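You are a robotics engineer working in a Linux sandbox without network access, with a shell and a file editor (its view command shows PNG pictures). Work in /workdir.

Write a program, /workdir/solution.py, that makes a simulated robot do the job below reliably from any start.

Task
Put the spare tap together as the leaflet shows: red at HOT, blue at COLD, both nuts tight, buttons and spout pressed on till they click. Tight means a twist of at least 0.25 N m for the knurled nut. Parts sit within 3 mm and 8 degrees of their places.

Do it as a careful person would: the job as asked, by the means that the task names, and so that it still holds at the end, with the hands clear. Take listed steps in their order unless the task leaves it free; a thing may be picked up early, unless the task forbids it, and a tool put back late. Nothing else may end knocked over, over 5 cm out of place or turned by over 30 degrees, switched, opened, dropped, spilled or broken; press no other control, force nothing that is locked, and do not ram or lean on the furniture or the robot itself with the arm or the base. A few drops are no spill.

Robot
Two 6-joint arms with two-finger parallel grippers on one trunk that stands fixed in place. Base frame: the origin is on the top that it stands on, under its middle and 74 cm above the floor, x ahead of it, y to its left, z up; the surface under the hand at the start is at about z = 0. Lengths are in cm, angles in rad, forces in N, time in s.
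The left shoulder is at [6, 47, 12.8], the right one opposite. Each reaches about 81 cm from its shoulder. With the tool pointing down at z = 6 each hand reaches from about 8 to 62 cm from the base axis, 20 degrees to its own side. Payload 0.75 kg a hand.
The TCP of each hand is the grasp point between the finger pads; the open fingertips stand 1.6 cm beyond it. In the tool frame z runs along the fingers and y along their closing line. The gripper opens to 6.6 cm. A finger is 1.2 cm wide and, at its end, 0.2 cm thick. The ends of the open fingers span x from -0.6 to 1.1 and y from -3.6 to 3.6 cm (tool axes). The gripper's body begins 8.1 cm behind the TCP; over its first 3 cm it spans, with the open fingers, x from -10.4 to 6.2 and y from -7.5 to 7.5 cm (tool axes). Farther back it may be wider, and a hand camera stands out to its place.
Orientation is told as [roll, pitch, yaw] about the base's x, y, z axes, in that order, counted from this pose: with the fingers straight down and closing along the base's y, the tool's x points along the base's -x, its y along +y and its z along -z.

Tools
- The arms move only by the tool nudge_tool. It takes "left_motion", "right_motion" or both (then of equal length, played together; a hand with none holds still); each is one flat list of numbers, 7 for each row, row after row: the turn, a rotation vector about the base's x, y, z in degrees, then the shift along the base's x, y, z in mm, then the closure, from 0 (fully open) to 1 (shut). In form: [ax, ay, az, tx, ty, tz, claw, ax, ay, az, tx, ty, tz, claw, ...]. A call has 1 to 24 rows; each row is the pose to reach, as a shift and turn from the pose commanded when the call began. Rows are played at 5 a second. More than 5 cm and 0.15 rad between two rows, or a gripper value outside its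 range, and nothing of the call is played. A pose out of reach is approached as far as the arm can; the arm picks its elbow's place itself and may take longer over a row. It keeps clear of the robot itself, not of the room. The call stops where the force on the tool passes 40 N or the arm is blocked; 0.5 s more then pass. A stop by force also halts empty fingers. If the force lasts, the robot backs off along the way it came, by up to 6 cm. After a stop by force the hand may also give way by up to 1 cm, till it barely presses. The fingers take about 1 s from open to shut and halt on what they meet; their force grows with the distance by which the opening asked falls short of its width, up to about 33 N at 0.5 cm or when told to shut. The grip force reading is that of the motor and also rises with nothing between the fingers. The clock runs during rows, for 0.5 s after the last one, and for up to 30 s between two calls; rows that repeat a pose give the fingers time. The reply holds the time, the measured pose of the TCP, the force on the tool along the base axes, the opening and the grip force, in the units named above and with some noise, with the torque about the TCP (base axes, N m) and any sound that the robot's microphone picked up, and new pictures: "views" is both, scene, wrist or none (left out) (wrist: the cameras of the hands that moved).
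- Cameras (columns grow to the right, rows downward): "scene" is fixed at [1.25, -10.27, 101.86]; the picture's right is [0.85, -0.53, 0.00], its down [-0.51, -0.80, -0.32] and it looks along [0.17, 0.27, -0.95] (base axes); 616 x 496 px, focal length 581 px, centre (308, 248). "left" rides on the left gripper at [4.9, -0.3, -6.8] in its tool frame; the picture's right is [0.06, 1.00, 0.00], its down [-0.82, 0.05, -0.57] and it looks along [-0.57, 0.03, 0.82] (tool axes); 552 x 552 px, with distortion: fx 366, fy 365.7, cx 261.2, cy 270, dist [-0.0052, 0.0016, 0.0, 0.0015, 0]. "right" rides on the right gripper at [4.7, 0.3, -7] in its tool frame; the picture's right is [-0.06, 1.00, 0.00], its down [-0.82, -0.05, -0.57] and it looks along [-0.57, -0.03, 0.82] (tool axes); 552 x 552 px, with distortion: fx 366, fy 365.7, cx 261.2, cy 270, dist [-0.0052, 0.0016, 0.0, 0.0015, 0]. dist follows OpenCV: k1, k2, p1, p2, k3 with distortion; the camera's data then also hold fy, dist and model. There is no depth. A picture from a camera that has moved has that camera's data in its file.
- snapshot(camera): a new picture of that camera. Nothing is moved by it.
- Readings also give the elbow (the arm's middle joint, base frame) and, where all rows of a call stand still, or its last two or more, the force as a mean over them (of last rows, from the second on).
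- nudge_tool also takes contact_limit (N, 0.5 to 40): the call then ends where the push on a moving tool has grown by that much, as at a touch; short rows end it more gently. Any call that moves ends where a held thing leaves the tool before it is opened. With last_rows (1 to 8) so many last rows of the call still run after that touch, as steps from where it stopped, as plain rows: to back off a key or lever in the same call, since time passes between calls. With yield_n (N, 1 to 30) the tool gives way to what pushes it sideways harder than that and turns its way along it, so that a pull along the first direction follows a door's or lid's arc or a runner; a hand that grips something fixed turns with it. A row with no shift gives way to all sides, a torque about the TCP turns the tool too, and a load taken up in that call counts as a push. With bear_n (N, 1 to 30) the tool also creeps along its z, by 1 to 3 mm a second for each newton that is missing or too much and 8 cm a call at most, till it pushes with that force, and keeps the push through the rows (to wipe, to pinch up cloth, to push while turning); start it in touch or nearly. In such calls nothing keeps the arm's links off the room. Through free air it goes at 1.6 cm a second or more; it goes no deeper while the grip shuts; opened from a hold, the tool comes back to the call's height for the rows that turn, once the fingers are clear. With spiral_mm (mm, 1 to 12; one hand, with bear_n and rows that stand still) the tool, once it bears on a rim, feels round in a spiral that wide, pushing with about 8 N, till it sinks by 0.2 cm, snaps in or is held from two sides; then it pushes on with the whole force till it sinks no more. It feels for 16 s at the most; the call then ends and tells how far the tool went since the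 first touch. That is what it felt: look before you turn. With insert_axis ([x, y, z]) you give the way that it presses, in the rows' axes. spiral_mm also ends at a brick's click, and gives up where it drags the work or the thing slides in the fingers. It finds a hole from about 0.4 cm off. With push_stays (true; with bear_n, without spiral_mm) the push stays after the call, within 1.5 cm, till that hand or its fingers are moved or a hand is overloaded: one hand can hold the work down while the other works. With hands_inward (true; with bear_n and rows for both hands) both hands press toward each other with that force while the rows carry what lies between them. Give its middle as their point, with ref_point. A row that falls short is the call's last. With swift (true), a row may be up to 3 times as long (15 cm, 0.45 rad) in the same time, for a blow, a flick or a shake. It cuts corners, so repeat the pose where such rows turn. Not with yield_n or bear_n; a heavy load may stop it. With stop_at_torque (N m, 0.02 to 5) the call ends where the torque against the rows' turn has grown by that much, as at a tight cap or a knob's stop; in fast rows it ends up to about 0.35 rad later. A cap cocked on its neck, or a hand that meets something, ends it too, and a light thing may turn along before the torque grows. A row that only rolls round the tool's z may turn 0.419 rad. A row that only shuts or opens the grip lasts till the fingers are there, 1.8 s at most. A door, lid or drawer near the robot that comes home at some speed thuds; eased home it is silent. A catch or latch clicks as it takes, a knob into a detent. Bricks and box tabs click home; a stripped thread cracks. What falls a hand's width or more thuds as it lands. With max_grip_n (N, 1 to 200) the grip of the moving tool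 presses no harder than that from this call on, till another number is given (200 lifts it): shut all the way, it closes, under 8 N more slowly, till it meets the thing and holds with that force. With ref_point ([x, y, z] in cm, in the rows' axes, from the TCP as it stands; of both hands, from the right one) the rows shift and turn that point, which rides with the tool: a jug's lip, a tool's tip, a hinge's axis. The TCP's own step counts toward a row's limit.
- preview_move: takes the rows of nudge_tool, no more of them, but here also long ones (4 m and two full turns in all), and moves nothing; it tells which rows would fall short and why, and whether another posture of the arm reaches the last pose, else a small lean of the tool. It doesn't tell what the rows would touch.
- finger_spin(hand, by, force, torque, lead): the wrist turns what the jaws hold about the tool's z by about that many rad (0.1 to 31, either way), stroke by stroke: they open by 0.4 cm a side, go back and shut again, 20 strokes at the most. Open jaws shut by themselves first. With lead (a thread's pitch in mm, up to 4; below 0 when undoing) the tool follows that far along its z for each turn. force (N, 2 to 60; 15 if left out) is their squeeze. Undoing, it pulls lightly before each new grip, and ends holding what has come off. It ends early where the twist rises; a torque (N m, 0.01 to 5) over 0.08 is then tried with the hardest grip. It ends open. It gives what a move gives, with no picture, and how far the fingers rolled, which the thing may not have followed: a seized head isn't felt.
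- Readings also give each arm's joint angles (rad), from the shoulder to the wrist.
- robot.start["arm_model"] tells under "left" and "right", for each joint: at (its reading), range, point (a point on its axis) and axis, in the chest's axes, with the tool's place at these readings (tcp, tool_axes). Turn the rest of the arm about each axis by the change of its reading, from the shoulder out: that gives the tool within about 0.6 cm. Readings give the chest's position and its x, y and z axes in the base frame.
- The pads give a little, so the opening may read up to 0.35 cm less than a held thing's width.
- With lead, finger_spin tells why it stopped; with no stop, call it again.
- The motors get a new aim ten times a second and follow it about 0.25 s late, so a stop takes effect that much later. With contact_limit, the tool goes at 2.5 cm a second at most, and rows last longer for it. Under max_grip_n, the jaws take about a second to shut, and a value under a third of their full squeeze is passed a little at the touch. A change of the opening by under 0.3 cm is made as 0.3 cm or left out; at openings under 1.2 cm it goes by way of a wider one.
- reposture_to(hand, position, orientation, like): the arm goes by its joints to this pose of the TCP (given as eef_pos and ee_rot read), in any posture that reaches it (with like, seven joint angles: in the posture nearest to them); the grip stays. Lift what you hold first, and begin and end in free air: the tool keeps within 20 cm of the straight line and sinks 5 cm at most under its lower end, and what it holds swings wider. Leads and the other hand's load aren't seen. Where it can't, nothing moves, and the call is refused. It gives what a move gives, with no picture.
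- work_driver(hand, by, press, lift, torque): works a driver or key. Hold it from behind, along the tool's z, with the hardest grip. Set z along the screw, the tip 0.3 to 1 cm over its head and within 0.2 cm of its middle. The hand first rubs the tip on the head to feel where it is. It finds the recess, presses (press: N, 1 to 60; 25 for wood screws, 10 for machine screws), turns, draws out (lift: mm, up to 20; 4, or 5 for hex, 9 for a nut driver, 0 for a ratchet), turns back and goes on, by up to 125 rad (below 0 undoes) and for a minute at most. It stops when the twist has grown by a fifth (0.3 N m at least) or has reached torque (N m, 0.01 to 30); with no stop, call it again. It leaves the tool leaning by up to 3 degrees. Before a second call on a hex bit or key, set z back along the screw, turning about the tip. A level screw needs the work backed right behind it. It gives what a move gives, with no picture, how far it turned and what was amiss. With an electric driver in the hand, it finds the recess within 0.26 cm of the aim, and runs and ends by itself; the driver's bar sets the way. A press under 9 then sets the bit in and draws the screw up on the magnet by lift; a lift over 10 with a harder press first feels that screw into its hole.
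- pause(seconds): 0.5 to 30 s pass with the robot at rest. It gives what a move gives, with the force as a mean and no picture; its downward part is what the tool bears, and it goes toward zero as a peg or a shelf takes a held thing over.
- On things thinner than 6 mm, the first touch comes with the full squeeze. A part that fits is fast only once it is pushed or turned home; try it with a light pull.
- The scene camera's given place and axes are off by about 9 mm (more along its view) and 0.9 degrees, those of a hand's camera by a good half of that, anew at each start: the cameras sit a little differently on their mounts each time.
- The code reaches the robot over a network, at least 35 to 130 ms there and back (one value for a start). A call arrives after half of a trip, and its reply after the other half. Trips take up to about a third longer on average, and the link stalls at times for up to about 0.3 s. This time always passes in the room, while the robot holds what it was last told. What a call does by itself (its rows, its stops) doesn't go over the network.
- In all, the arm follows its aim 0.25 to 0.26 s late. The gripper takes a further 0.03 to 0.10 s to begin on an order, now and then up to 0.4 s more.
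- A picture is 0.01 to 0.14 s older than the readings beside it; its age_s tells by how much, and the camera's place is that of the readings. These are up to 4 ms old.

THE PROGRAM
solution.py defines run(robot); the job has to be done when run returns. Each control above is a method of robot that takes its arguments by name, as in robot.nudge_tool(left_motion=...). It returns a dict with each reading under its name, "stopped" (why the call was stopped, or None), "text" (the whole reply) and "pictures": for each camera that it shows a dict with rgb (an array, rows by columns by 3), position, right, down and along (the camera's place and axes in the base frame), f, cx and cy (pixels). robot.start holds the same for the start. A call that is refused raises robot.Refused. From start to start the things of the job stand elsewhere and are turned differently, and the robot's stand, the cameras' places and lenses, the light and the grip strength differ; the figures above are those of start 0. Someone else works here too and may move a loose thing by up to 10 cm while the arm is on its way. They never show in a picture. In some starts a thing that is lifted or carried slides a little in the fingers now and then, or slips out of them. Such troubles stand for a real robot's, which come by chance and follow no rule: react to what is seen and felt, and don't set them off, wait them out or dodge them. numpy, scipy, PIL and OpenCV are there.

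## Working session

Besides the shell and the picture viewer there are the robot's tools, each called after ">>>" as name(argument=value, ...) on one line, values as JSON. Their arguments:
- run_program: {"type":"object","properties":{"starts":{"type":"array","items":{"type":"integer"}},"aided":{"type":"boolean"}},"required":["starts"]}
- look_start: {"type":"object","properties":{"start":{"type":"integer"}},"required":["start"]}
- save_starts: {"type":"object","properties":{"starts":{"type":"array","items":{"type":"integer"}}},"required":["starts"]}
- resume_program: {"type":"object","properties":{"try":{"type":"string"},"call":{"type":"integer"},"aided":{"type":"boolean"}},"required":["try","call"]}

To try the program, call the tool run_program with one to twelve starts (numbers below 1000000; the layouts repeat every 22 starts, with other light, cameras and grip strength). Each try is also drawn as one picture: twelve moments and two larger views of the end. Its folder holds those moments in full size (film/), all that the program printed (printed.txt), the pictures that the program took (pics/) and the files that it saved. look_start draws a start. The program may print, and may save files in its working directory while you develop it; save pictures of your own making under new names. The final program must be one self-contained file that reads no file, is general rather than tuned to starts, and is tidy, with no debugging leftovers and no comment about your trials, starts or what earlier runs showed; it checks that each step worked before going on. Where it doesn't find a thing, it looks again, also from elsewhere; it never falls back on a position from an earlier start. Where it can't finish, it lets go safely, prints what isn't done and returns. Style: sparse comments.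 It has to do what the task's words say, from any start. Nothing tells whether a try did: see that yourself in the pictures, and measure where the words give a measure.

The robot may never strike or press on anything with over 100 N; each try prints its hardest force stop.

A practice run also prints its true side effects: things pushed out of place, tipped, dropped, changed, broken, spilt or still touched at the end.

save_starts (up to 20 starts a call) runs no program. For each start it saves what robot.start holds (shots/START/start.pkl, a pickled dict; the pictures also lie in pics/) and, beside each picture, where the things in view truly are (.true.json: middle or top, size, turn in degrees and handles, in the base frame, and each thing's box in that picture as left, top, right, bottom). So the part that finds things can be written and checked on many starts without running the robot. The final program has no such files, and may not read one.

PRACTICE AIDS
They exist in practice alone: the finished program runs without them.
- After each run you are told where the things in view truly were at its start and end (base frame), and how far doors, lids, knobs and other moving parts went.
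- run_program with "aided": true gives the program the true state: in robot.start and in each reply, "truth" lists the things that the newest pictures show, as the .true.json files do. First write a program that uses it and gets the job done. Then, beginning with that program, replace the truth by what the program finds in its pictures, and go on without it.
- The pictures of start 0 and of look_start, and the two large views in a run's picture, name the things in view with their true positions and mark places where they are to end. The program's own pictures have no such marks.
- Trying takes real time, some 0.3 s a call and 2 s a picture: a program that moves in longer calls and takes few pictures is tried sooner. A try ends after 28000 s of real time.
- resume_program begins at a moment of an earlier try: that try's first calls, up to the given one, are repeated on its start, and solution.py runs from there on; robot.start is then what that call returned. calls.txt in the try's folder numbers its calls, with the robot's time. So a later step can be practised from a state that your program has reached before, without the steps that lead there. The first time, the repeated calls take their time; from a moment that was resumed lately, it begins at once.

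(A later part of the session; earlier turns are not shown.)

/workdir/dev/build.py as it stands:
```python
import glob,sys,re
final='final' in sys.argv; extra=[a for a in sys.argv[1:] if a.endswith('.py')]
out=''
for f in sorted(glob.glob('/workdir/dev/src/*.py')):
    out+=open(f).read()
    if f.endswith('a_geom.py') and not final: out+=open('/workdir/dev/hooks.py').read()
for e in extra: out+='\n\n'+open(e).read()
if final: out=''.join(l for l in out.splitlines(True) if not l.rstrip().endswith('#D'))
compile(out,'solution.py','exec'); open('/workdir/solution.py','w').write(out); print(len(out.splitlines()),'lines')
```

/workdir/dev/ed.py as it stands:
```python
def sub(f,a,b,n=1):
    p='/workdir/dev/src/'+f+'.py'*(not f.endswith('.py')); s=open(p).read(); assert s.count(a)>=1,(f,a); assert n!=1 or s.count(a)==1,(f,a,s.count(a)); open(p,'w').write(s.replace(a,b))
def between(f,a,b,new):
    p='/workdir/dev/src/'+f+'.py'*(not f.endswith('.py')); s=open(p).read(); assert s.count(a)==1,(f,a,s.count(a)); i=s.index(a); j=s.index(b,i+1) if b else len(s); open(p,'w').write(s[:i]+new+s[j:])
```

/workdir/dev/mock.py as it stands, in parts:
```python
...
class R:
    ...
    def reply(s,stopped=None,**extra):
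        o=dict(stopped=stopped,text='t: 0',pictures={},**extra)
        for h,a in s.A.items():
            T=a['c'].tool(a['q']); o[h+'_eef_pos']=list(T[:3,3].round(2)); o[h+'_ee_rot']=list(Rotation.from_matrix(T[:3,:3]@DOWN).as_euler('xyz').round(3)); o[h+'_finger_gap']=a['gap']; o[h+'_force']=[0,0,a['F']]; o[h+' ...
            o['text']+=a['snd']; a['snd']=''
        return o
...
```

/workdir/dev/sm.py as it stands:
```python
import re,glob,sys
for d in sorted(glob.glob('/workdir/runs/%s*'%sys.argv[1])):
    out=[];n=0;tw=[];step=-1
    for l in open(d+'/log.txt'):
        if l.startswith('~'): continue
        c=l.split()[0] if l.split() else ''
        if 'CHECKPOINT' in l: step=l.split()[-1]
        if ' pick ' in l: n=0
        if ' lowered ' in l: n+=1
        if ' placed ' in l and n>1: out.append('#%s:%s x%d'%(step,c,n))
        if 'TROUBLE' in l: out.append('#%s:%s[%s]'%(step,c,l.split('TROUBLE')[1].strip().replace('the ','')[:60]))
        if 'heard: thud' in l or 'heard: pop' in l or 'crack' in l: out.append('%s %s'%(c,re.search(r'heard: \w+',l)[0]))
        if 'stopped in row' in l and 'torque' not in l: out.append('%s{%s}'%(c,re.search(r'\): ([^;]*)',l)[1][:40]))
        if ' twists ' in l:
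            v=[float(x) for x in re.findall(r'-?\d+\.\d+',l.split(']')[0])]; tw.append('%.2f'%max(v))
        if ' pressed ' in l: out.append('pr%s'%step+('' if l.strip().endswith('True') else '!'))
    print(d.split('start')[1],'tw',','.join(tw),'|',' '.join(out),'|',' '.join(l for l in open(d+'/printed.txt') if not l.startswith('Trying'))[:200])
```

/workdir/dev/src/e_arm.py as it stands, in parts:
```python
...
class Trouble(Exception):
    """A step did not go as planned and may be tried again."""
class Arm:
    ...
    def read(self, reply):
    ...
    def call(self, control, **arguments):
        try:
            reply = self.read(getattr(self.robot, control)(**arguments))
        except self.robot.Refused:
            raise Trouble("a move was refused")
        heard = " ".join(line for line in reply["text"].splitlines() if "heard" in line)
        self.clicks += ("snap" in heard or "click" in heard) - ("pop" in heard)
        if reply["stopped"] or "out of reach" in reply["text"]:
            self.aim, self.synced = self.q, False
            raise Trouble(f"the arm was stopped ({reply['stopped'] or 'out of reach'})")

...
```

>>> run_program(starts=[2144,3145,4146,5147,6148,7149,8150,9151,10152,11153,12154,13155])

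```text
start 2144: the program ran to its end; ended at 1243 s after 805 calls; force stops 0; side effects: none; picture: runs/038_start2144/film.png
truly, at the start (base frame, cm): red cartridge middle [42.1, 1.2, 3.2], turned 91.0 degrees; valve cover middle [26.4, 35.2, 1.7], turned -92.0 degrees; square handle middle [36.1, 12.8, 1.1], turned 78.0 degrees; blue cartridge middle [19.4, 21.5, 3.2], turned -143.0 degrees; valve cover middle [42.3, 25.3, 1.7], turned 11.0 degrees; square handle middle [0.0, 9.8, 1.1], turned -40.0 degrees; spout flange middle [38.7, -24.8, 0.7], turned -78.0 degrees; red button middle [23.0, 15.6, 0.6], turned -41.0 degrees; knurled nut middle [19.4, -19.1, 0.8], turned 129.0 degrees; blue button middle [27.9, 16.8, 0.6], turned 70.0 degrees; tap spout middle [28.2, -42.2, 2.1], turned 102.0 degrees; leaflet middle [55.7, -0.8, 13.3], turned -90.0 degrees; spout stand middle [28.8, -33.8, 1.7], turned -95.0 degrees
truly, at the end (base frame, cm): valve cover middle [30.0, -15.0, 5.7], turned 0.0 degrees; square handle middle [30.0, 5.0, 8.8], turned -90.0 degrees; valve cover middle [30.0, 5.0, 5.7], turned -90.0 degrees; square handle middle [30.0, -15.0, 8.8], turned 0.0 degrees; spout flange middle [30.0, -4.9, 4.7], turned 90.0 degrees; red button middle [30.0, 5.0, 10.6], turned -14.0 degrees; blue button middle [30.0, -15.0, 10.6], turned -166.0 degrees; tap spout middle [25.0, -4.9, 10.8], turned -91.0 degrees; spout stand middle [28.8, -33.8, 1.7], turned -95.0 degrees

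start 3145: the program ran to its end; ended at 1094 s after 707 calls; force stops 0; side effects: none; picture: runs/038_start3145/film.png
truly, at the start (base frame, cm): red cartridge middle [35.7, 4.3, 3.2], turned -70.0 degrees; valve cover middle [46.6, 39.7, 1.7], turned -60.0 degrees; square handle middle [13.8, 21.3, 1.1], turned 8.0 degrees; blue cartridge middle [17.5, 35.6, 3.2], turned 27.0 degrees; valve cover middle [36.4, 36.8, 1.7], turned 18.0 degrees; square handle middle [32.6, 22.3, 1.1], turned -48.0 degrees; spout flange middle [16.3, -34.3, 0.7], turned -65.0 degrees; knurled nut middle [18.4, -11.1, 0.8], turned 170.0 degrees; red button middle [26.0, 19.5, 0.6], turned 172.0 degrees; knurled nut middle [35.8, -20.2, 0.8], turned 36.0 degrees; blue button middle [24.0, 28.5, 0.6], turned -69.0 degrees; tap spout middle [38.3, -36.1, 2.7], turned -62.0 degrees; spout stand middle [31.3, -31.6, 1.7], turned -63.0 degrees; cartridge stand middle [16.5, 7.0, 0.7], turned -90.0 degrees; leaflet middle [54.2, 7.0, 13.3], turned -89.0 degrees
truly, at the end (base frame, cm): valve cover middle [29.9, -10.0, 5.7], turned -90.0 degrees; square handle middle [30.0, -10.0, 8.8], turned -180.0 degrees; valve cover middle [30.0, 10.0, 5.7], turned -90.0 degrees; square handle middle [30.0, 10.0, 8.8], turned -90.0 degrees; spout flange middle [30.0, 0.1, 4.7], turned 90.0 degrees; red button middle [30.0, 10.0, 10.6], turned 47.0 degrees; blue button middle [30.0, -10.0, 10.6], turned 54.0 degrees; tap spout middle [25.0, 0.0, 10.8], turned -90.0 degrees; spout stand middle [31.3, -31.6, 1.7], turned -63.0 degrees

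start 4146: the program ran to its end; ended at 1224 s after 792 calls; force stops 0; side effects: none; picture: runs/038_start4146/film.png
truly, at the start (base frame, cm): red cartridge middle [42.1, 1.2, 3.2], turned 91.0 degrees; valve cover middle [26.4, 35.2, 1.7], turned -92.0 degrees; square handle middle [36.1, 12.8, 1.1], turned 78.0 degrees; blue cartridge middle [19.4, 21.5, 3.2], turned -143.0 degrees; valve cover middle [42.3, 25.3, 1.7], turned 11.0 degrees; square handle middle [0.0, 9.8, 1.1], turned -40.0 degrees; spout flange middle [38.7, -24.8, 0.7], turned -78.0 degrees; knurled nut middle [19.5, -12.3, 0.8], turned 78.0 degrees; red button middle [23.0, 15.6, 0.6], turned -41.0 degrees; knurled nut middle [19.4, -19.1, 0.8], turned 129.0 degrees; blue button middle [27.9, 16.8, 0.6], turned 70.0 degrees; tap spout middle [28.2, -42.2, 2.1], turned 102.0 degrees; leaflet middle [55.7, -0.8, 13.3], turned -90.0 degrees; cartridge stand middle [16.5, 2.0, 0.7], turned -90.0 degrees; spout stand middle [28.8, -33.8, 1.7], turned -95.0 degrees
truly, at the end (base frame, cm): valve cover middle [30.1, -15.0, 5.7], turned 0.0 degrees; square handle middle [30.0, 4.9, 8.8], turned -90.0 degrees; valve cover middle [30.1, 5.0, 5.7], turned -90.0 degrees; square handle middle [30.0, -15.0, 8.8], turned 0.0 degrees; spout flange middle [30.1, -4.9, 4.7], turned 90.0 degrees; red button middle [30.0, 4.9, 10.6], turned -7.0 degrees; blue button middle [30.0, -15.0, 10.6], turned 67.0 degrees; tap spout middle [25.0, -5.0, 10.8], turned -90.0 degrees; spout stand middle [28.8, -33.8, 1.7], turned -95.0 degrees
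Trying again because the handle is not where it was.

start 5147: the program ran to its end; ended at 1156 s after 722 calls; force stops 0; side effects: none; picture: runs/038_start5147/film.png
truly, at the start (base frame, cm): red cartridge middle [35.7, 4.2, 3.2], turned -70.0 degrees; valve cover middle [46.6, 39.7, 1.7], turned -60.0 degrees; square handle middle [13.8, 21.3, 1.1], turned 8.0 degrees; valve cover middle [36.5, 36.7, 1.7], turned 18.0 degrees; square handle middle [32.6, 22.3, 1.1], turned -48.0 degrees; spout flange middle [16.3, -34.3, 0.7], turned -65.0 degrees; knurled nut middle [18.4, -11.1, 0.8], turned 170.0 degrees; red button middle [26.0, 19.4, 0.6], turned 172.0 degrees; knurled nut middle [35.8, -20.3, 0.8], turned 36.0 degrees; blue button middle [24.0, 28.5, 0.6], turned -69.0 degrees; tap spout middle [38.3, -36.1, 2.7], turned -62.0 degrees; spout stand middle [31.3, -31.7, 1.7], turned -63.0 degrees; cartridge stand middle [16.5, 7.0, 0.7], turned -90.0 degrees; leaflet middle [54.2, 7.0, 13.3], turned -89.0 degrees
truly, at the end (base frame, cm): valve cover middle [30.0, -10.0, 5.7], turned -90.0 degrees; square handle middle [30.0, -10.0, 8.8], turned -180.0 degrees; valve cover middle [30.0, 9.9, 5.7], turned -90.0 degrees; square handle middle [30.0, 10.0, 8.8], turned -90.0 degrees; spout flange middle [30.1, 0.1, 4.7], turned 90.0 degrees; red button middle [30.0, 9.9, 10.6], turned 38.0 degrees; blue button middle [30.0, -9.9, 10.6], turned 52.0 degrees; tap spout middle [25.0, 0.0, 10.8], turned -90.0 degrees; spout stand middle [31.3, -31.7, 1.7], turned -63.0 degrees

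start 6148: the program ran to its end; ended at 1298 s after 810 calls; force stops 0; side effects: none; picture: runs/038_start6148/film.png
truly, at the start (base frame, cm): red cartridge middle [42.1, 1.2, 3.2], turned 91.0 degrees; valve cover middle [26.4, 35.2, 1.7], turned -92.0 degrees; square handle middle [36.1, 12.8, 1.1], turned 78.0 degrees; blue cartridge middle [19.4, 21.5, 3.2], turned -143.0 degrees; valve cover middle [42.3, 25.3, 1.7], turned 11.0 degrees; square handle middle [0.0, 9.8, 1.1], turned -40.0 degrees; spout flange middle [38.8, -24.8, 0.7], turned -78.0 degrees; knurled nut middle [19.5, -12.3, 0.8], turned 78.0 degrees; red button middle [22.9, 15.6, 0.6], turned -41.0 degrees; knurled nut middle [19.5, -19.1, 0.8], turned 129.0 degrees; blue button middle [27.9, 16.8, 0.6], turned 70.0 degrees; tap spout middle [28.3, -42.2, 2.1], turned 102.0 degrees; leaflet middle [55.7, -0.7, 13.3], turned -90.0 degrees; cartridge stand middle [16.5, 2.0, 0.7], turned -90.0 degrees; spout stand middle [28.9, -33.8, 1.7], turned -95.0 degrees
truly, at the end (base frame, cm): valve cover middle [30.0, -14.9, 5.7], turned 0.0 degrees; square handle middle [30.0, 5.0, 8.8], turned -90.0 degrees; valve cover middle [30.1, 5.0, 5.7], turned -90.0 degrees; square handle middle [30.1, -14.9, 8.8], turned 0.0 degrees; spout flange middle [30.0, -4.9, 4.7], turned 90.0 degrees; red button middle [30.0, 5.0, 10.6], turned -6.0 degrees; blue button middle [30.1, -15.0, 10.6], turned -168.0 degrees; tap spout middle [25.0, -5.0, 10.8], turned -90.0 degrees; spout stand middle [28.9, -33.8, 1.7], turned -95.0 degrees
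Trying again because the nut is not where it was.

start 7149: the program ran to its end; ended at 1132 s after 719 calls; force stops 0; side effects: none; picture: runs/038_start7149/film.png
truly, at the start (base frame, cm): red cartridge middle [35.7, 4.3, 3.2], turned -70.0 degrees; valve cover middle [46.6, 39.7, 1.7], turned -60.0 degrees; square handle middle [13.8, 21.3, 1.1], turned 8.0 degrees; blue cartridge middle [17.5, 35.6, 3.2], turned 27.0 degrees; valve cover middle [36.4, 36.8, 1.7], turned 18.0 degrees; square handle middle [32.6, 22.3, 1.1], turned -48.0 degrees; spout flange middle [16.3, -34.3, 0.7], turned -65.0 degrees; knurled nut middle [18.4, -11.1, 0.8], turned 170.0 degrees; red button middle [26.0, 19.5, 0.6], turned 172.0 degrees; knurled nut middle [35.8, -20.2, 0.8], turned 36.0 degrees; blue button middle [24.0, 28.5, 0.6], turned -69.0 degrees; tap spout middle [38.3, -36.1, 2.7], turned -62.0 degrees; cartridge stand middle [16.5, 7.0, 0.7], turned -90.0 degrees; leaflet middle [54.2, 7.0, 13.3], turned -89.0 degrees; spout stand middle [31.3, -31.6, 1.7], turned -63.0 degrees
truly, at the end (base frame, cm): valve cover middle [30.0, -10.0, 5.7], turned 0.0 degrees; square handle middle [30.0, -9.9, 8.8], turned -180.0 degrees; valve cover middle [30.0, 9.9, 5.7], turned -90.0 degrees; square handle middle [30.0, 10.0, 8.8], turned -90.0 degrees; spout flange middle [30.1, 0.1, 4.7], turned 90.0 degrees; red button middle [30.0, 10.0, 10.6], turned 20.0 degrees; blue button middle [30.0, -10.0, 10.6], turned 56.0 degrees; tap spout middle [25.0, 0.0, 10.8], turned -90.0 degrees; spout stand middle [31.3, -31.6, 1.7], turned -63.0 degrees

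start 8150: the program ran to its end; ended at 1257 s after 816 calls; force stops 0; side effects: none; picture: runs/038_start8150/film.png
truly, at the start (base frame, cm): red cartridge middle [42.1, 1.2, 3.2], turned 91.0 degrees; valve cover middle [26.4, 35.2, 1.7], turned -92.0 degrees; square handle middle [36.1, 12.8, 1.1], turned 78.0 degrees; blue cartridge middle [19.4, 21.5, 3.2], turned -143.0 degrees; valve cover middle [42.3, 25.3, 1.7], turned 11.0 degrees; square handle middle [0.0, 9.8, 1.1], turned -40.0 degrees; spout flange middle [38.7, -24.8, 0.7], turned -78.0 degrees; knurled nut middle [19.5, -12.3, 0.8], turned 78.0 degrees; red button middle [23.0, 15.6, 0.6], turned -41.0 degrees; knurled nut middle [19.4, -19.1, 0.8], turned 129.0 degrees; blue button middle [27.9, 16.8, 0.6], turned 70.0 degrees; tap spout middle [28.2, -42.2, 2.1], turned 102.0 degrees; leaflet middle [55.7, -0.8, 13.3], turned -90.0 degrees; spout stand middle [28.8, -33.8, 1.7], turned -95.0 degrees; cartridge stand middle [16.5, 2.0, 0.7], turned -90.0 degrees
truly, at the end (base frame, cm): valve cover middle [30.0, -14.9, 5.7], turned 0.0 degrees; square handle middle [30.0, 5.0, 8.8], turned -90.0 degrees; valve cover middle [30.1, 5.0, 5.7], turned -90.0 degrees; square handle middle [30.1, -15.0, 8.8], turned 0.0 degrees; spout flange middle [30.0, -5.0, 4.7], turned 90.0 degrees; red button middle [30.0, 5.0, 10.6], turned -15.0 degrees; blue button middle [30.1, -15.0, 10.6], turned -167.0 degrees; tap spout middle [25.0, -5.0, 10.8], turned -90.0 degrees; spout stand middle [28.8, -33.8, 1.7], turned -95.0 degrees

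start 9151: the program ran to its end; ended at 1183 s after 741 calls; force stops 0; side effects: none; picture: runs/038_start9151/film.png
truly, at the start (base frame, cm): red cartridge middle [35.7, 4.2, 3.2], turned -70.0 degrees; valve cover middle [46.6, 39.7, 1.7], turned -60.0 degrees; square handle middle [13.8, 21.3, 1.1], turned 8.0 degrees; valve cover middle [36.5, 36.7, 1.7], turned 18.0 degrees; square handle middle [32.6, 22.3, 1.1], turned -48.0 degrees; spout flange middle [16.3, -34.3, 0.7], turned -65.0 degrees; knurled nut middle [18.4, -11.1, 0.8], turned 170.0 degrees; red button middle [26.0, 19.4, 0.6], turned 172.0 degrees; knurled nut middle [35.8, -20.3, 0.8], turned 36.0 degrees; tap spout middle [38.3, -36.1, 2.7], turned -62.0 degrees; leaflet middle [54.2, 7.0, 13.3], turned -89.0 degrees; spout stand middle [31.3, -31.7, 1.7], turned -63.0 degrees; cartridge stand middle [16.5, 7.0, 0.7], turned -90.0 degrees
truly, at the end (base frame, cm): valve cover middle [30.0, -10.1, 5.7], turned -90.0 degrees; square handle middle [30.1, -10.0, 8.8], turned 180.0 degrees; valve cover middle [30.0, 10.0, 5.7], turned -90.0 degrees; square handle middle [30.1, 9.9, 8.8], turned -90.0 degrees; spout flange middle [30.0, 0.1, 4.7], turned 90.0 degrees; red button middle [30.0, 10.0, 10.6], turned 143.0 degrees; blue button middle [30.0, -10.0, 10.6], turned 52.0 degrees; tap spout middle [25.0, 0.0, 10.8], turned -90.0 degrees; spout stand middle [31.3, -31.7, 1.7], turned -63.0 degrees
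Trying again because the red button was not gripped.
Trying again because the red button is not where it was.

start 10152: the program ran to its end; ended at 1430 s after 856 calls; force stops 0; side effects: none; picture: runs/038_start10152/film.png
truly, at the start (base frame, cm): red cartridge middle [42.1, 1.2, 3.2], turned 91.0 degrees; valve cover middle [26.4, 35.2, 1.7], turned -92.0 degrees; square handle middle [36.1, 12.8, 1.1], turned 78.0 degrees; blue cartridge middle [19.4, 21.5, 3.2], turned -143.0 degrees; valve cover middle [42.3, 25.3, 1.7], turned 11.0 degrees; square handle middle [0.0, 9.8, 1.1], turned -40.0 degrees; spout flange middle [38.8, -24.8, 0.7], turned -78.0 degrees; knurled nut middle [19.5, -12.3, 0.8], turned 78.0 degrees; red button middle [22.9, 15.6, 0.6], turned -41.0 degrees; knurled nut middle [19.5, -19.1, 0.8], turned 129.0 degrees; blue button middle [27.9, 16.8, 0.6], turned 70.0 degrees; tap spout middle [28.3, -42.2, 2.1], turned 102.0 degrees; spout stand middle [28.9, -33.8, 1.7], turned -95.0 degrees; leaflet middle [55.7, -0.7, 13.3], turned -90.0 degrees; cartridge stand middle [16.5, 2.0, 0.7], turned -90.0 degrees
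truly, at the end (base frame, cm): valve cover middle [30.1, -14.9, 5.7], turned -90.0 degrees; square handle middle [30.0, 5.0, 8.8], turned -90.0 degrees; valve cover middle [30.1, 5.0, 5.7], turned -90.0 degrees; square handle middle [30.0, -14.9, 8.8], turned 0.0 degrees; spout flange middle [30.0, -5.0, 4.7], turned 90.0 degrees; red button middle [30.0, 5.0, 10.6], turned 14.0 degrees; blue button middle [30.0, -14.9, 10.6], turned -21.0 degrees; tap spout middle [25.0, -5.0, 10.8], turned -90.0 degrees; spout stand middle [28.9, -33.8, 1.7], turned -95.0 degrees
Trying again because the arm was stopped (stopped in row 3 (right hand): the held thing left the tool; the commanded pose is now the measured one).
Trying again because the arm was stopped (stopped in row 7 (right hand): the held thing left the tool; the commanded pose is now the measured one).
Trying again because the spout is not where it was.

start 11153: the program ran to its end; ended at 1266 s after 796 calls; force stops 0; side effects: none; picture: runs/038_start11153/film.png
truly, at the start (base frame, cm): red cartridge middle [35.7, 4.2, 3.2], turned -70.0 degrees; valve cover middle [46.6, 39.7, 1.7], turned -60.0 degrees; square handle middle [13.8, 21.3, 1.1], turned 8.0 degrees; blue cartridge middle [17.5, 35.6, 3.2], turned 27.0 degrees; valve cover middle [36.5, 36.7, 1.7], turned 18.0 degrees; square handle middle [32.6, 22.3, 1.1], turned -48.0 degrees; spout flange middle [16.3, -34.3, 0.7], turned -65.0 degrees; knurled nut middle [18.4, -11.1, 0.8], turned 170.0 degrees; red button middle [26.0, 19.4, 0.6], turned 172.0 degrees; knurled nut middle [35.8, -20.3, 0.8], turned 36.0 degrees; blue button middle [24.0, 28.5, 0.6], turned -69.0 degrees; tap spout middle [38.3,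 -36.1, 2.7], turned -62.0 degrees; leaflet middle [54.2, 7.0, 13.3], turned -89.0 degrees; spout stand middle [31.3, -31.7, 1.7], turned -63.0 degrees; cartridge stand middle [16.5, 7.0, 0.7], turned -90.0 degrees
truly, at the end (base frame, cm): valve cover middle [30.1, -10.1, 5.7], turned -90.0 degrees; square handle middle [30.0, -10.0, 8.8], turned 180.0 degrees; valve cover middle [30.0, 10.0, 5.7], turned -90.0 degrees; square handle middle [30.0, 10.0, 8.8], turned -90.0 degrees; spout flange middle [30.0, 0.1, 4.7], turned 90.0 degrees; red button middle [30.0, 10.0, 10.6], turned 41.0 degrees; blue button middle [30.0, -9.9, 10.6], turned 55.0 degrees; tap spout middle [25.0, 0.0, 10.8], turned -90.0 degrees; spout stand middle [31.3, -31.6, 1.7], turned -63.0 degrees
Trying again because the arm was stopped (stopped in row 7 (left hand): the held thing left the tool; the commanded pose is now the measured one).

start 12154: the program ran to its end; ended at 1286 s after 799 calls; force stops 0; side effects: none; picture: runs/038_start12154/film.png
truly, at the start (base frame, cm): red cartridge middle [42.1, 1.2, 3.2], turned 91.0 degrees; valve cover middle [26.4, 35.2, 1.7], turned -92.0 degrees; square handle middle [36.1, 12.8, 1.1], turned 78.0 degrees; blue cartridge middle [19.4, 21.5, 3.2], turned -143.0 degrees; valve cover middle [42.3, 25.3, 1.7], turned 11.0 degrees; square handle middle [0.0, 9.8, 1.1], turned -40.0 degrees; spout flange middle [38.8, -24.8, 0.7], turned -78.0 degrees; knurled nut middle [19.5, -12.3, 0.8], turned 78.0 degrees; red button middle [22.9, 15.6, 0.6], turned -41.0 degrees; knurled nut middle [19.5, -19.1, 0.8], turned 129.0 degrees; blue button middle [27.9, 16.8, 0.6], turned 70.0 degrees; tap spout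 middle [28.3, -42.2, 2.1], turned 102.0 degrees; leaflet middle [55.7, -0.7, 13.3], turned -90.0 degrees; spout stand middle [28.9, -33.8, 1.7], turned -95.0 degrees; cartridge stand middle [16.5, 2.0, 0.7], turned -90.0 degrees
truly, at the end (base frame, cm): valve cover middle [30.0, -14.9, 5.7], turned 90.0 degrees; square handle middle [30.0, 4.9, 8.8], turned -90.0 degrees; valve cover middle [30.0, 5.0, 5.7], turned -90.0 degrees; square handle middle [30.1, -15.0, 8.8], turned 0.0 degrees; spout flange middle [30.0, -5.0, 4.7], turned 90.0 degrees; red button middle [30.0, 5.0, 10.6], turned -10.0 degrees; blue button middle [30.1, -15.0, 10.6], turned 70.0 degrees; tap spout middle [25.0, -5.0, 10.8], turned -90.0 degrees; spout stand middle [28.9, -33.8, 1.7], turned -95.0 degrees
Trying again because the cover is not where it was.

start 13155: the program ran to its end; ended at 1095 s after 707 calls; force stops 0; side effects: none; picture: runs/038_start13155/film.png
truly, at the start (base frame, cm): red cartridge middle [35.7, 4.2, 3.2], turned -70.0 degrees; valve cover middle [46.6, 39.7, 1.7], turned -60.0 degrees; square handle middle [13.8, 21.3, 1.1], turned 8.0 degrees; blue cartridge middle [17.5, 35.6, 3.2], turned 27.0 degrees; valve cover middle [36.5, 36.7, 1.7], turned 18.0 degrees; square handle middle [32.6, 22.3, 1.1], turned -48.0 degrees; spout flange middle [16.3, -34.3, 0.7], turned -65.0 degrees; knurled nut middle [18.4, -11.1, 0.8], turned 170.0 degrees; red button middle [26.0, 19.4, 0.6], turned 172.0 degrees; knurled nut middle [35.8, -20.3, 0.8], turned 36.0 degrees; blue button middle [24.0, 28.5, 0.6], turned -69.0 degrees; tap spout middle [38.3, -36.1, 2.7], turned -62.0 degrees; leaflet middle [54.2, 7.0, 13.3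], turned -89.0 degrees; spout stand middle [31.3, -31.7, 1.7], turned -63.0 degrees; cartridge stand middle [16.5, 7.0, 0.7], turned -90.0 degrees
truly, at the end (base frame, cm): valve cover middle [30.0, -10.0, 5.7], turned 0.0 degrees; square handle middle [30.0, -10.0, 8.8], turned 180.0 degrees; valve cover middle [30.1, 9.9, 5.7], turned -90.0 degrees; square handle middle [30.1, 9.9, 8.8], turned -90.0 degrees; spout flange middle [30.0, 0.1, 4.7], turned 90.0 degrees; red button middle [30.0, 10.0, 10.6], turned 22.0 degrees; blue button middle [30.0, -10.0, 10.6], turned 50.0 degrees; tap spout middle [25.0, 0.0, 10.8], turned -90.0 degrees; spout stand middle [31.3, -31.7, 1.7], turned -63.0 degrees
Trying again because the handle is not where it was.
```

```bash
cd /workdir; python dev/sm.py 038 | cut -c1-250; python dev/ls1.py 038; grep -B14 -A12 "was not gripped" runs/038_start9151/log.txt | cut -c1-210
```

```text
10152 tw 0.52,0.49 | 420{the held thing left the tool} #5:420[arm was stopped (stopped in row 3 (right hand): held thing l] 420{the held thing left the tool} 767{the held thing left the tool} #11:767[arm was stopped (stopped in row 7 (right hand): he
11153 tw 0.43,0.46 | 498{the held thing left the tool} #6:498[arm was stopped (stopped in row 7 (left hand): held thing le] 498{the held thing left the tool} #10:728 x2 pr11 | 
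12154 tw 0.51,0.50 | #0:89 x2 #5:426[cover is not where it was] pr11 | 
13155 tw 0.51,0.49 | #7:490[handle is not where it was] #7:554 x2 | 
2144 tw 0.54,0.53 | pr11 | 
3145 tw 0.51,0.50 | pr11 | 
4146 tw 0.51,0.46 | #7:498[handle is not where it was] pr11 | 
5147 tw 0.51,0.45 | pr9 | 
6148 tw 0.47,0.47 | #2:140[nut is not where it was] pr11 | 
7149 tw 0.49,0.47 | #10:659 x2 pr11 | 
8150 tw 0.51,0.45 | pr11 | 
9151 tw 0.45,0.48 | #8:554[red button was not gripped] #8:558[red button is not where it was] pr11 | 
cartridge 25 ok 0.96 lat last free pct50/80/95 [0.06 0.08 0.1 ] second [0.06 0.1  0.11]
nut 24 ok 1.00 lat last free pct50/80/95 [0.05 0.06 0.08] second [0.06 0.07 0.13]
cover 24 ok 1.00 lat last free pct50/80/95 [0.05 0.07 0.09] second [0.08 0.11 0.14]
handle 25 ok 0.96 lat last free pct50/80/95 [0.04 0.06 0.07] second [0.08 0.11 0.14]
button 24 ok 1.00 lat last free pct50/80/95 [0.05 0.06 0.07] second [0.05 0.06 0.1 ]
flange 14 ok 0.86 lat last free pct50/80/95 [0.06 0.09 0.12] second [0.09 0.12 0.17]
spout 12 ok 1.00 lat last free pct50/80/95 [0.04 0.08 0.1 ] second [0.13 0.15 0.17]
038_start11153 694 flange entry [ 0.47  0.08 39.09] low [-0.63 -0.79 28.77] free [0.04 0.13 2.9 ]
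038_start12154 67 cartridge entry [-0.3   0.02 19.27] low [-0.4  -0.34 16.84] free None
038_start13155 519 handle entry [-0.39  0.44 31.9 ] low [-0.82  1.03 21.11] free [ 0.05 -0.11  2.28]
038_start7149 630 flange entry [-0.14 -0.3  38.64] low [-0.7  -0.58 29.07] free [0.04 0.09 3.04]
~ 544   saw red button q 0.97 n 33 chi 0 d 12 [-0.09  0.19  0.15 -0.01  0.01 -0.46]
~ 544   saw blue button q 0.96 n 24 chi 0 d 18 [-0.16  0.31  0.    0.   -0.01  1.82]
~ 544     try red button merit 3.6 q 0.97 vis 1.00 bare 0.00 tilt 0
~ 544     try red button merit 3.9 q 0.97 vis 1.00 bare 0.00 tilt 0
~ 545 left adjust [-1.51  0.32 -2.3  -0.01  0.12 -0.41] want [ 0.    0.    7.8  -5.63 -8.68 10.17] got [ 0.49  4.46  2.05  0.21 -2.83  4.4 ] lag [ -2.78   6.36  -3.58   8.81   2.87 -14.12] [0.4 0.  2.5]
~ 546 left adjust [-1.27 -0.33 -0.28 -0.18  0.   -0.18] want [ 0.    2.71  0.   -6.68  0.    7.12] got [-0.72  5.86  1.86 -7.89 -2.84  9.02] lag [-3.49  4.53 -1.71  5.25  0.03 -9.91] [-0.5  0.2  1.5]
~ 548 left adjust [-0.47 -0.85 -2.06 -0.11  0.09 -0.14] want [ 0.    6.13  0.   -5.37 -5.24  5.81] got [ 0.21  8.83  0.6  -8.71 -6.65 14.91] lag [-3.74  7.2   1.98  2.39 -3.59 -1.56] [-0.1 -0.3  1.2]
~ 549 left adjust [ 0.57  0.05  1.06 -0.   -0.31  0.38] want [ 0.    0.    0.    2.73 -1.46 -8.07] got [ -0.49  -0.68   1.75  10.09  -2.24 -15.95] lag [-4.23  6.52  3.72  7.76 -3.81 -8.78] [ 0.6 -1.   0.9]
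~ 550 left adjust [-0.55 -0.97  1.25 -0.22  0.08 -0.13] want [ 0.    0.    0.   -6.26 -2.    6.24] got [-0.23  0.06  0.34 -0.01 -0.41 -0.22] lag [ -4.46   6.58   4.07  13.29  -1.91 -15.21] [-0.6 -0.4  1.8]
~ 551 left adjust [-0.45 -0.97  1.35 -0.22  0.08 -0.13] want [ 0.    0.    0.   -5.8  -2.28  5.94] got [  0.84   1.61  -1.38 -10.37   0.72   5.52] lag [ -3.62   8.19   2.69   6.22   0.46 -13.05] [-1.4  2.1  1.1
~ 552 left adjust [ 0.54  0.05  1.56  0.01 -0.31 -0.25] want [ 0.    0.   -6.55  3.19 10.91  2.22] got [ -0.99  -0.45 -18.85   0.62  19.46   7.21] lag [-4.61  7.74  7.25  3.   -2.87 -7.89] [-2.4  2.8 -0.2]
~ 553 left adjust [-1.34  3.05 -2.96 -0.   -0.3   0.25] want [ 0.    8.42  0.    4.8  10.01 -6.76] got [ 3.37  6.15 -0.61  1.06  8.88  0.45] lag [-1.24  3.79  6.64  0.29 -7.43  0.73] [-1.1  1.8  0. ]
 553 pick red button left [ 0.53 -1.15 -1.03 -0.75 -0.7   0.12] [-1.1  1.8  0. ]
 554 gap 0.0 24.2
 554 TROUBLE the red button was not gripped 
 555 plan red button [26.24 19.37  0.6 ] 36 132 cost 1.5 ('left', 0, array([30.18,  9.91,  9.99]), 0, True, False)
~ 555 left route [0, np.int32(1)] leeway 0 0 [25.93 19.54 11.04]
~ 558 left LOOK [26.04 19.4  11.08]
~ 558   saw cover q 0.95 n 41 chi 0 d 15 [ 0.18  0.37  0.08  0.26 -0.05 -0.04]
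 558   no fit red button vis 1.00 bare 1.00 q 0.00 n 0 d 19
 558 remove red button [26.24 19.37  0.6 ]
~ 558   saw cartridge stand q 0.90 n 43 chi 1 d 25 [-0.41  0.49 -0.43 -0.17  0.01 -0.22]
~ 558     try red button merit 4.7 q 0.94 vis 1.00 bare 0.00 tilt 0
~ 558   saw red button q 0.94 n 22 chi 0 d 20 [-0.35  0.21  0.16  0.02 -0.05  0.35]
 558 new red button [26.49 24.98  0.59] yaw 1 tilt 0 q 0.94 trust 0.94
 558 TROUBLE the red button is not where it was 
 558 plan red button [26.49 24.98  0.59] 74 132 cost 1.0 ('left', 0, array([30.18,  9.91,  9.99]), 0, True, False)
```

```bash
cd /workdir; python - <<'E'
exec(open('/workdir/dev/ed.py').read())
sub('e_arm','''raise Trouble(f"the arm was stopped ({reply['stopped'] or 'out of reach'})")''','''raise Trouble("the arm " + str(reply["stopped"] or "fell short").split(";")[0])''')
E
python dev/build.py
```

```text
2424 lines
```

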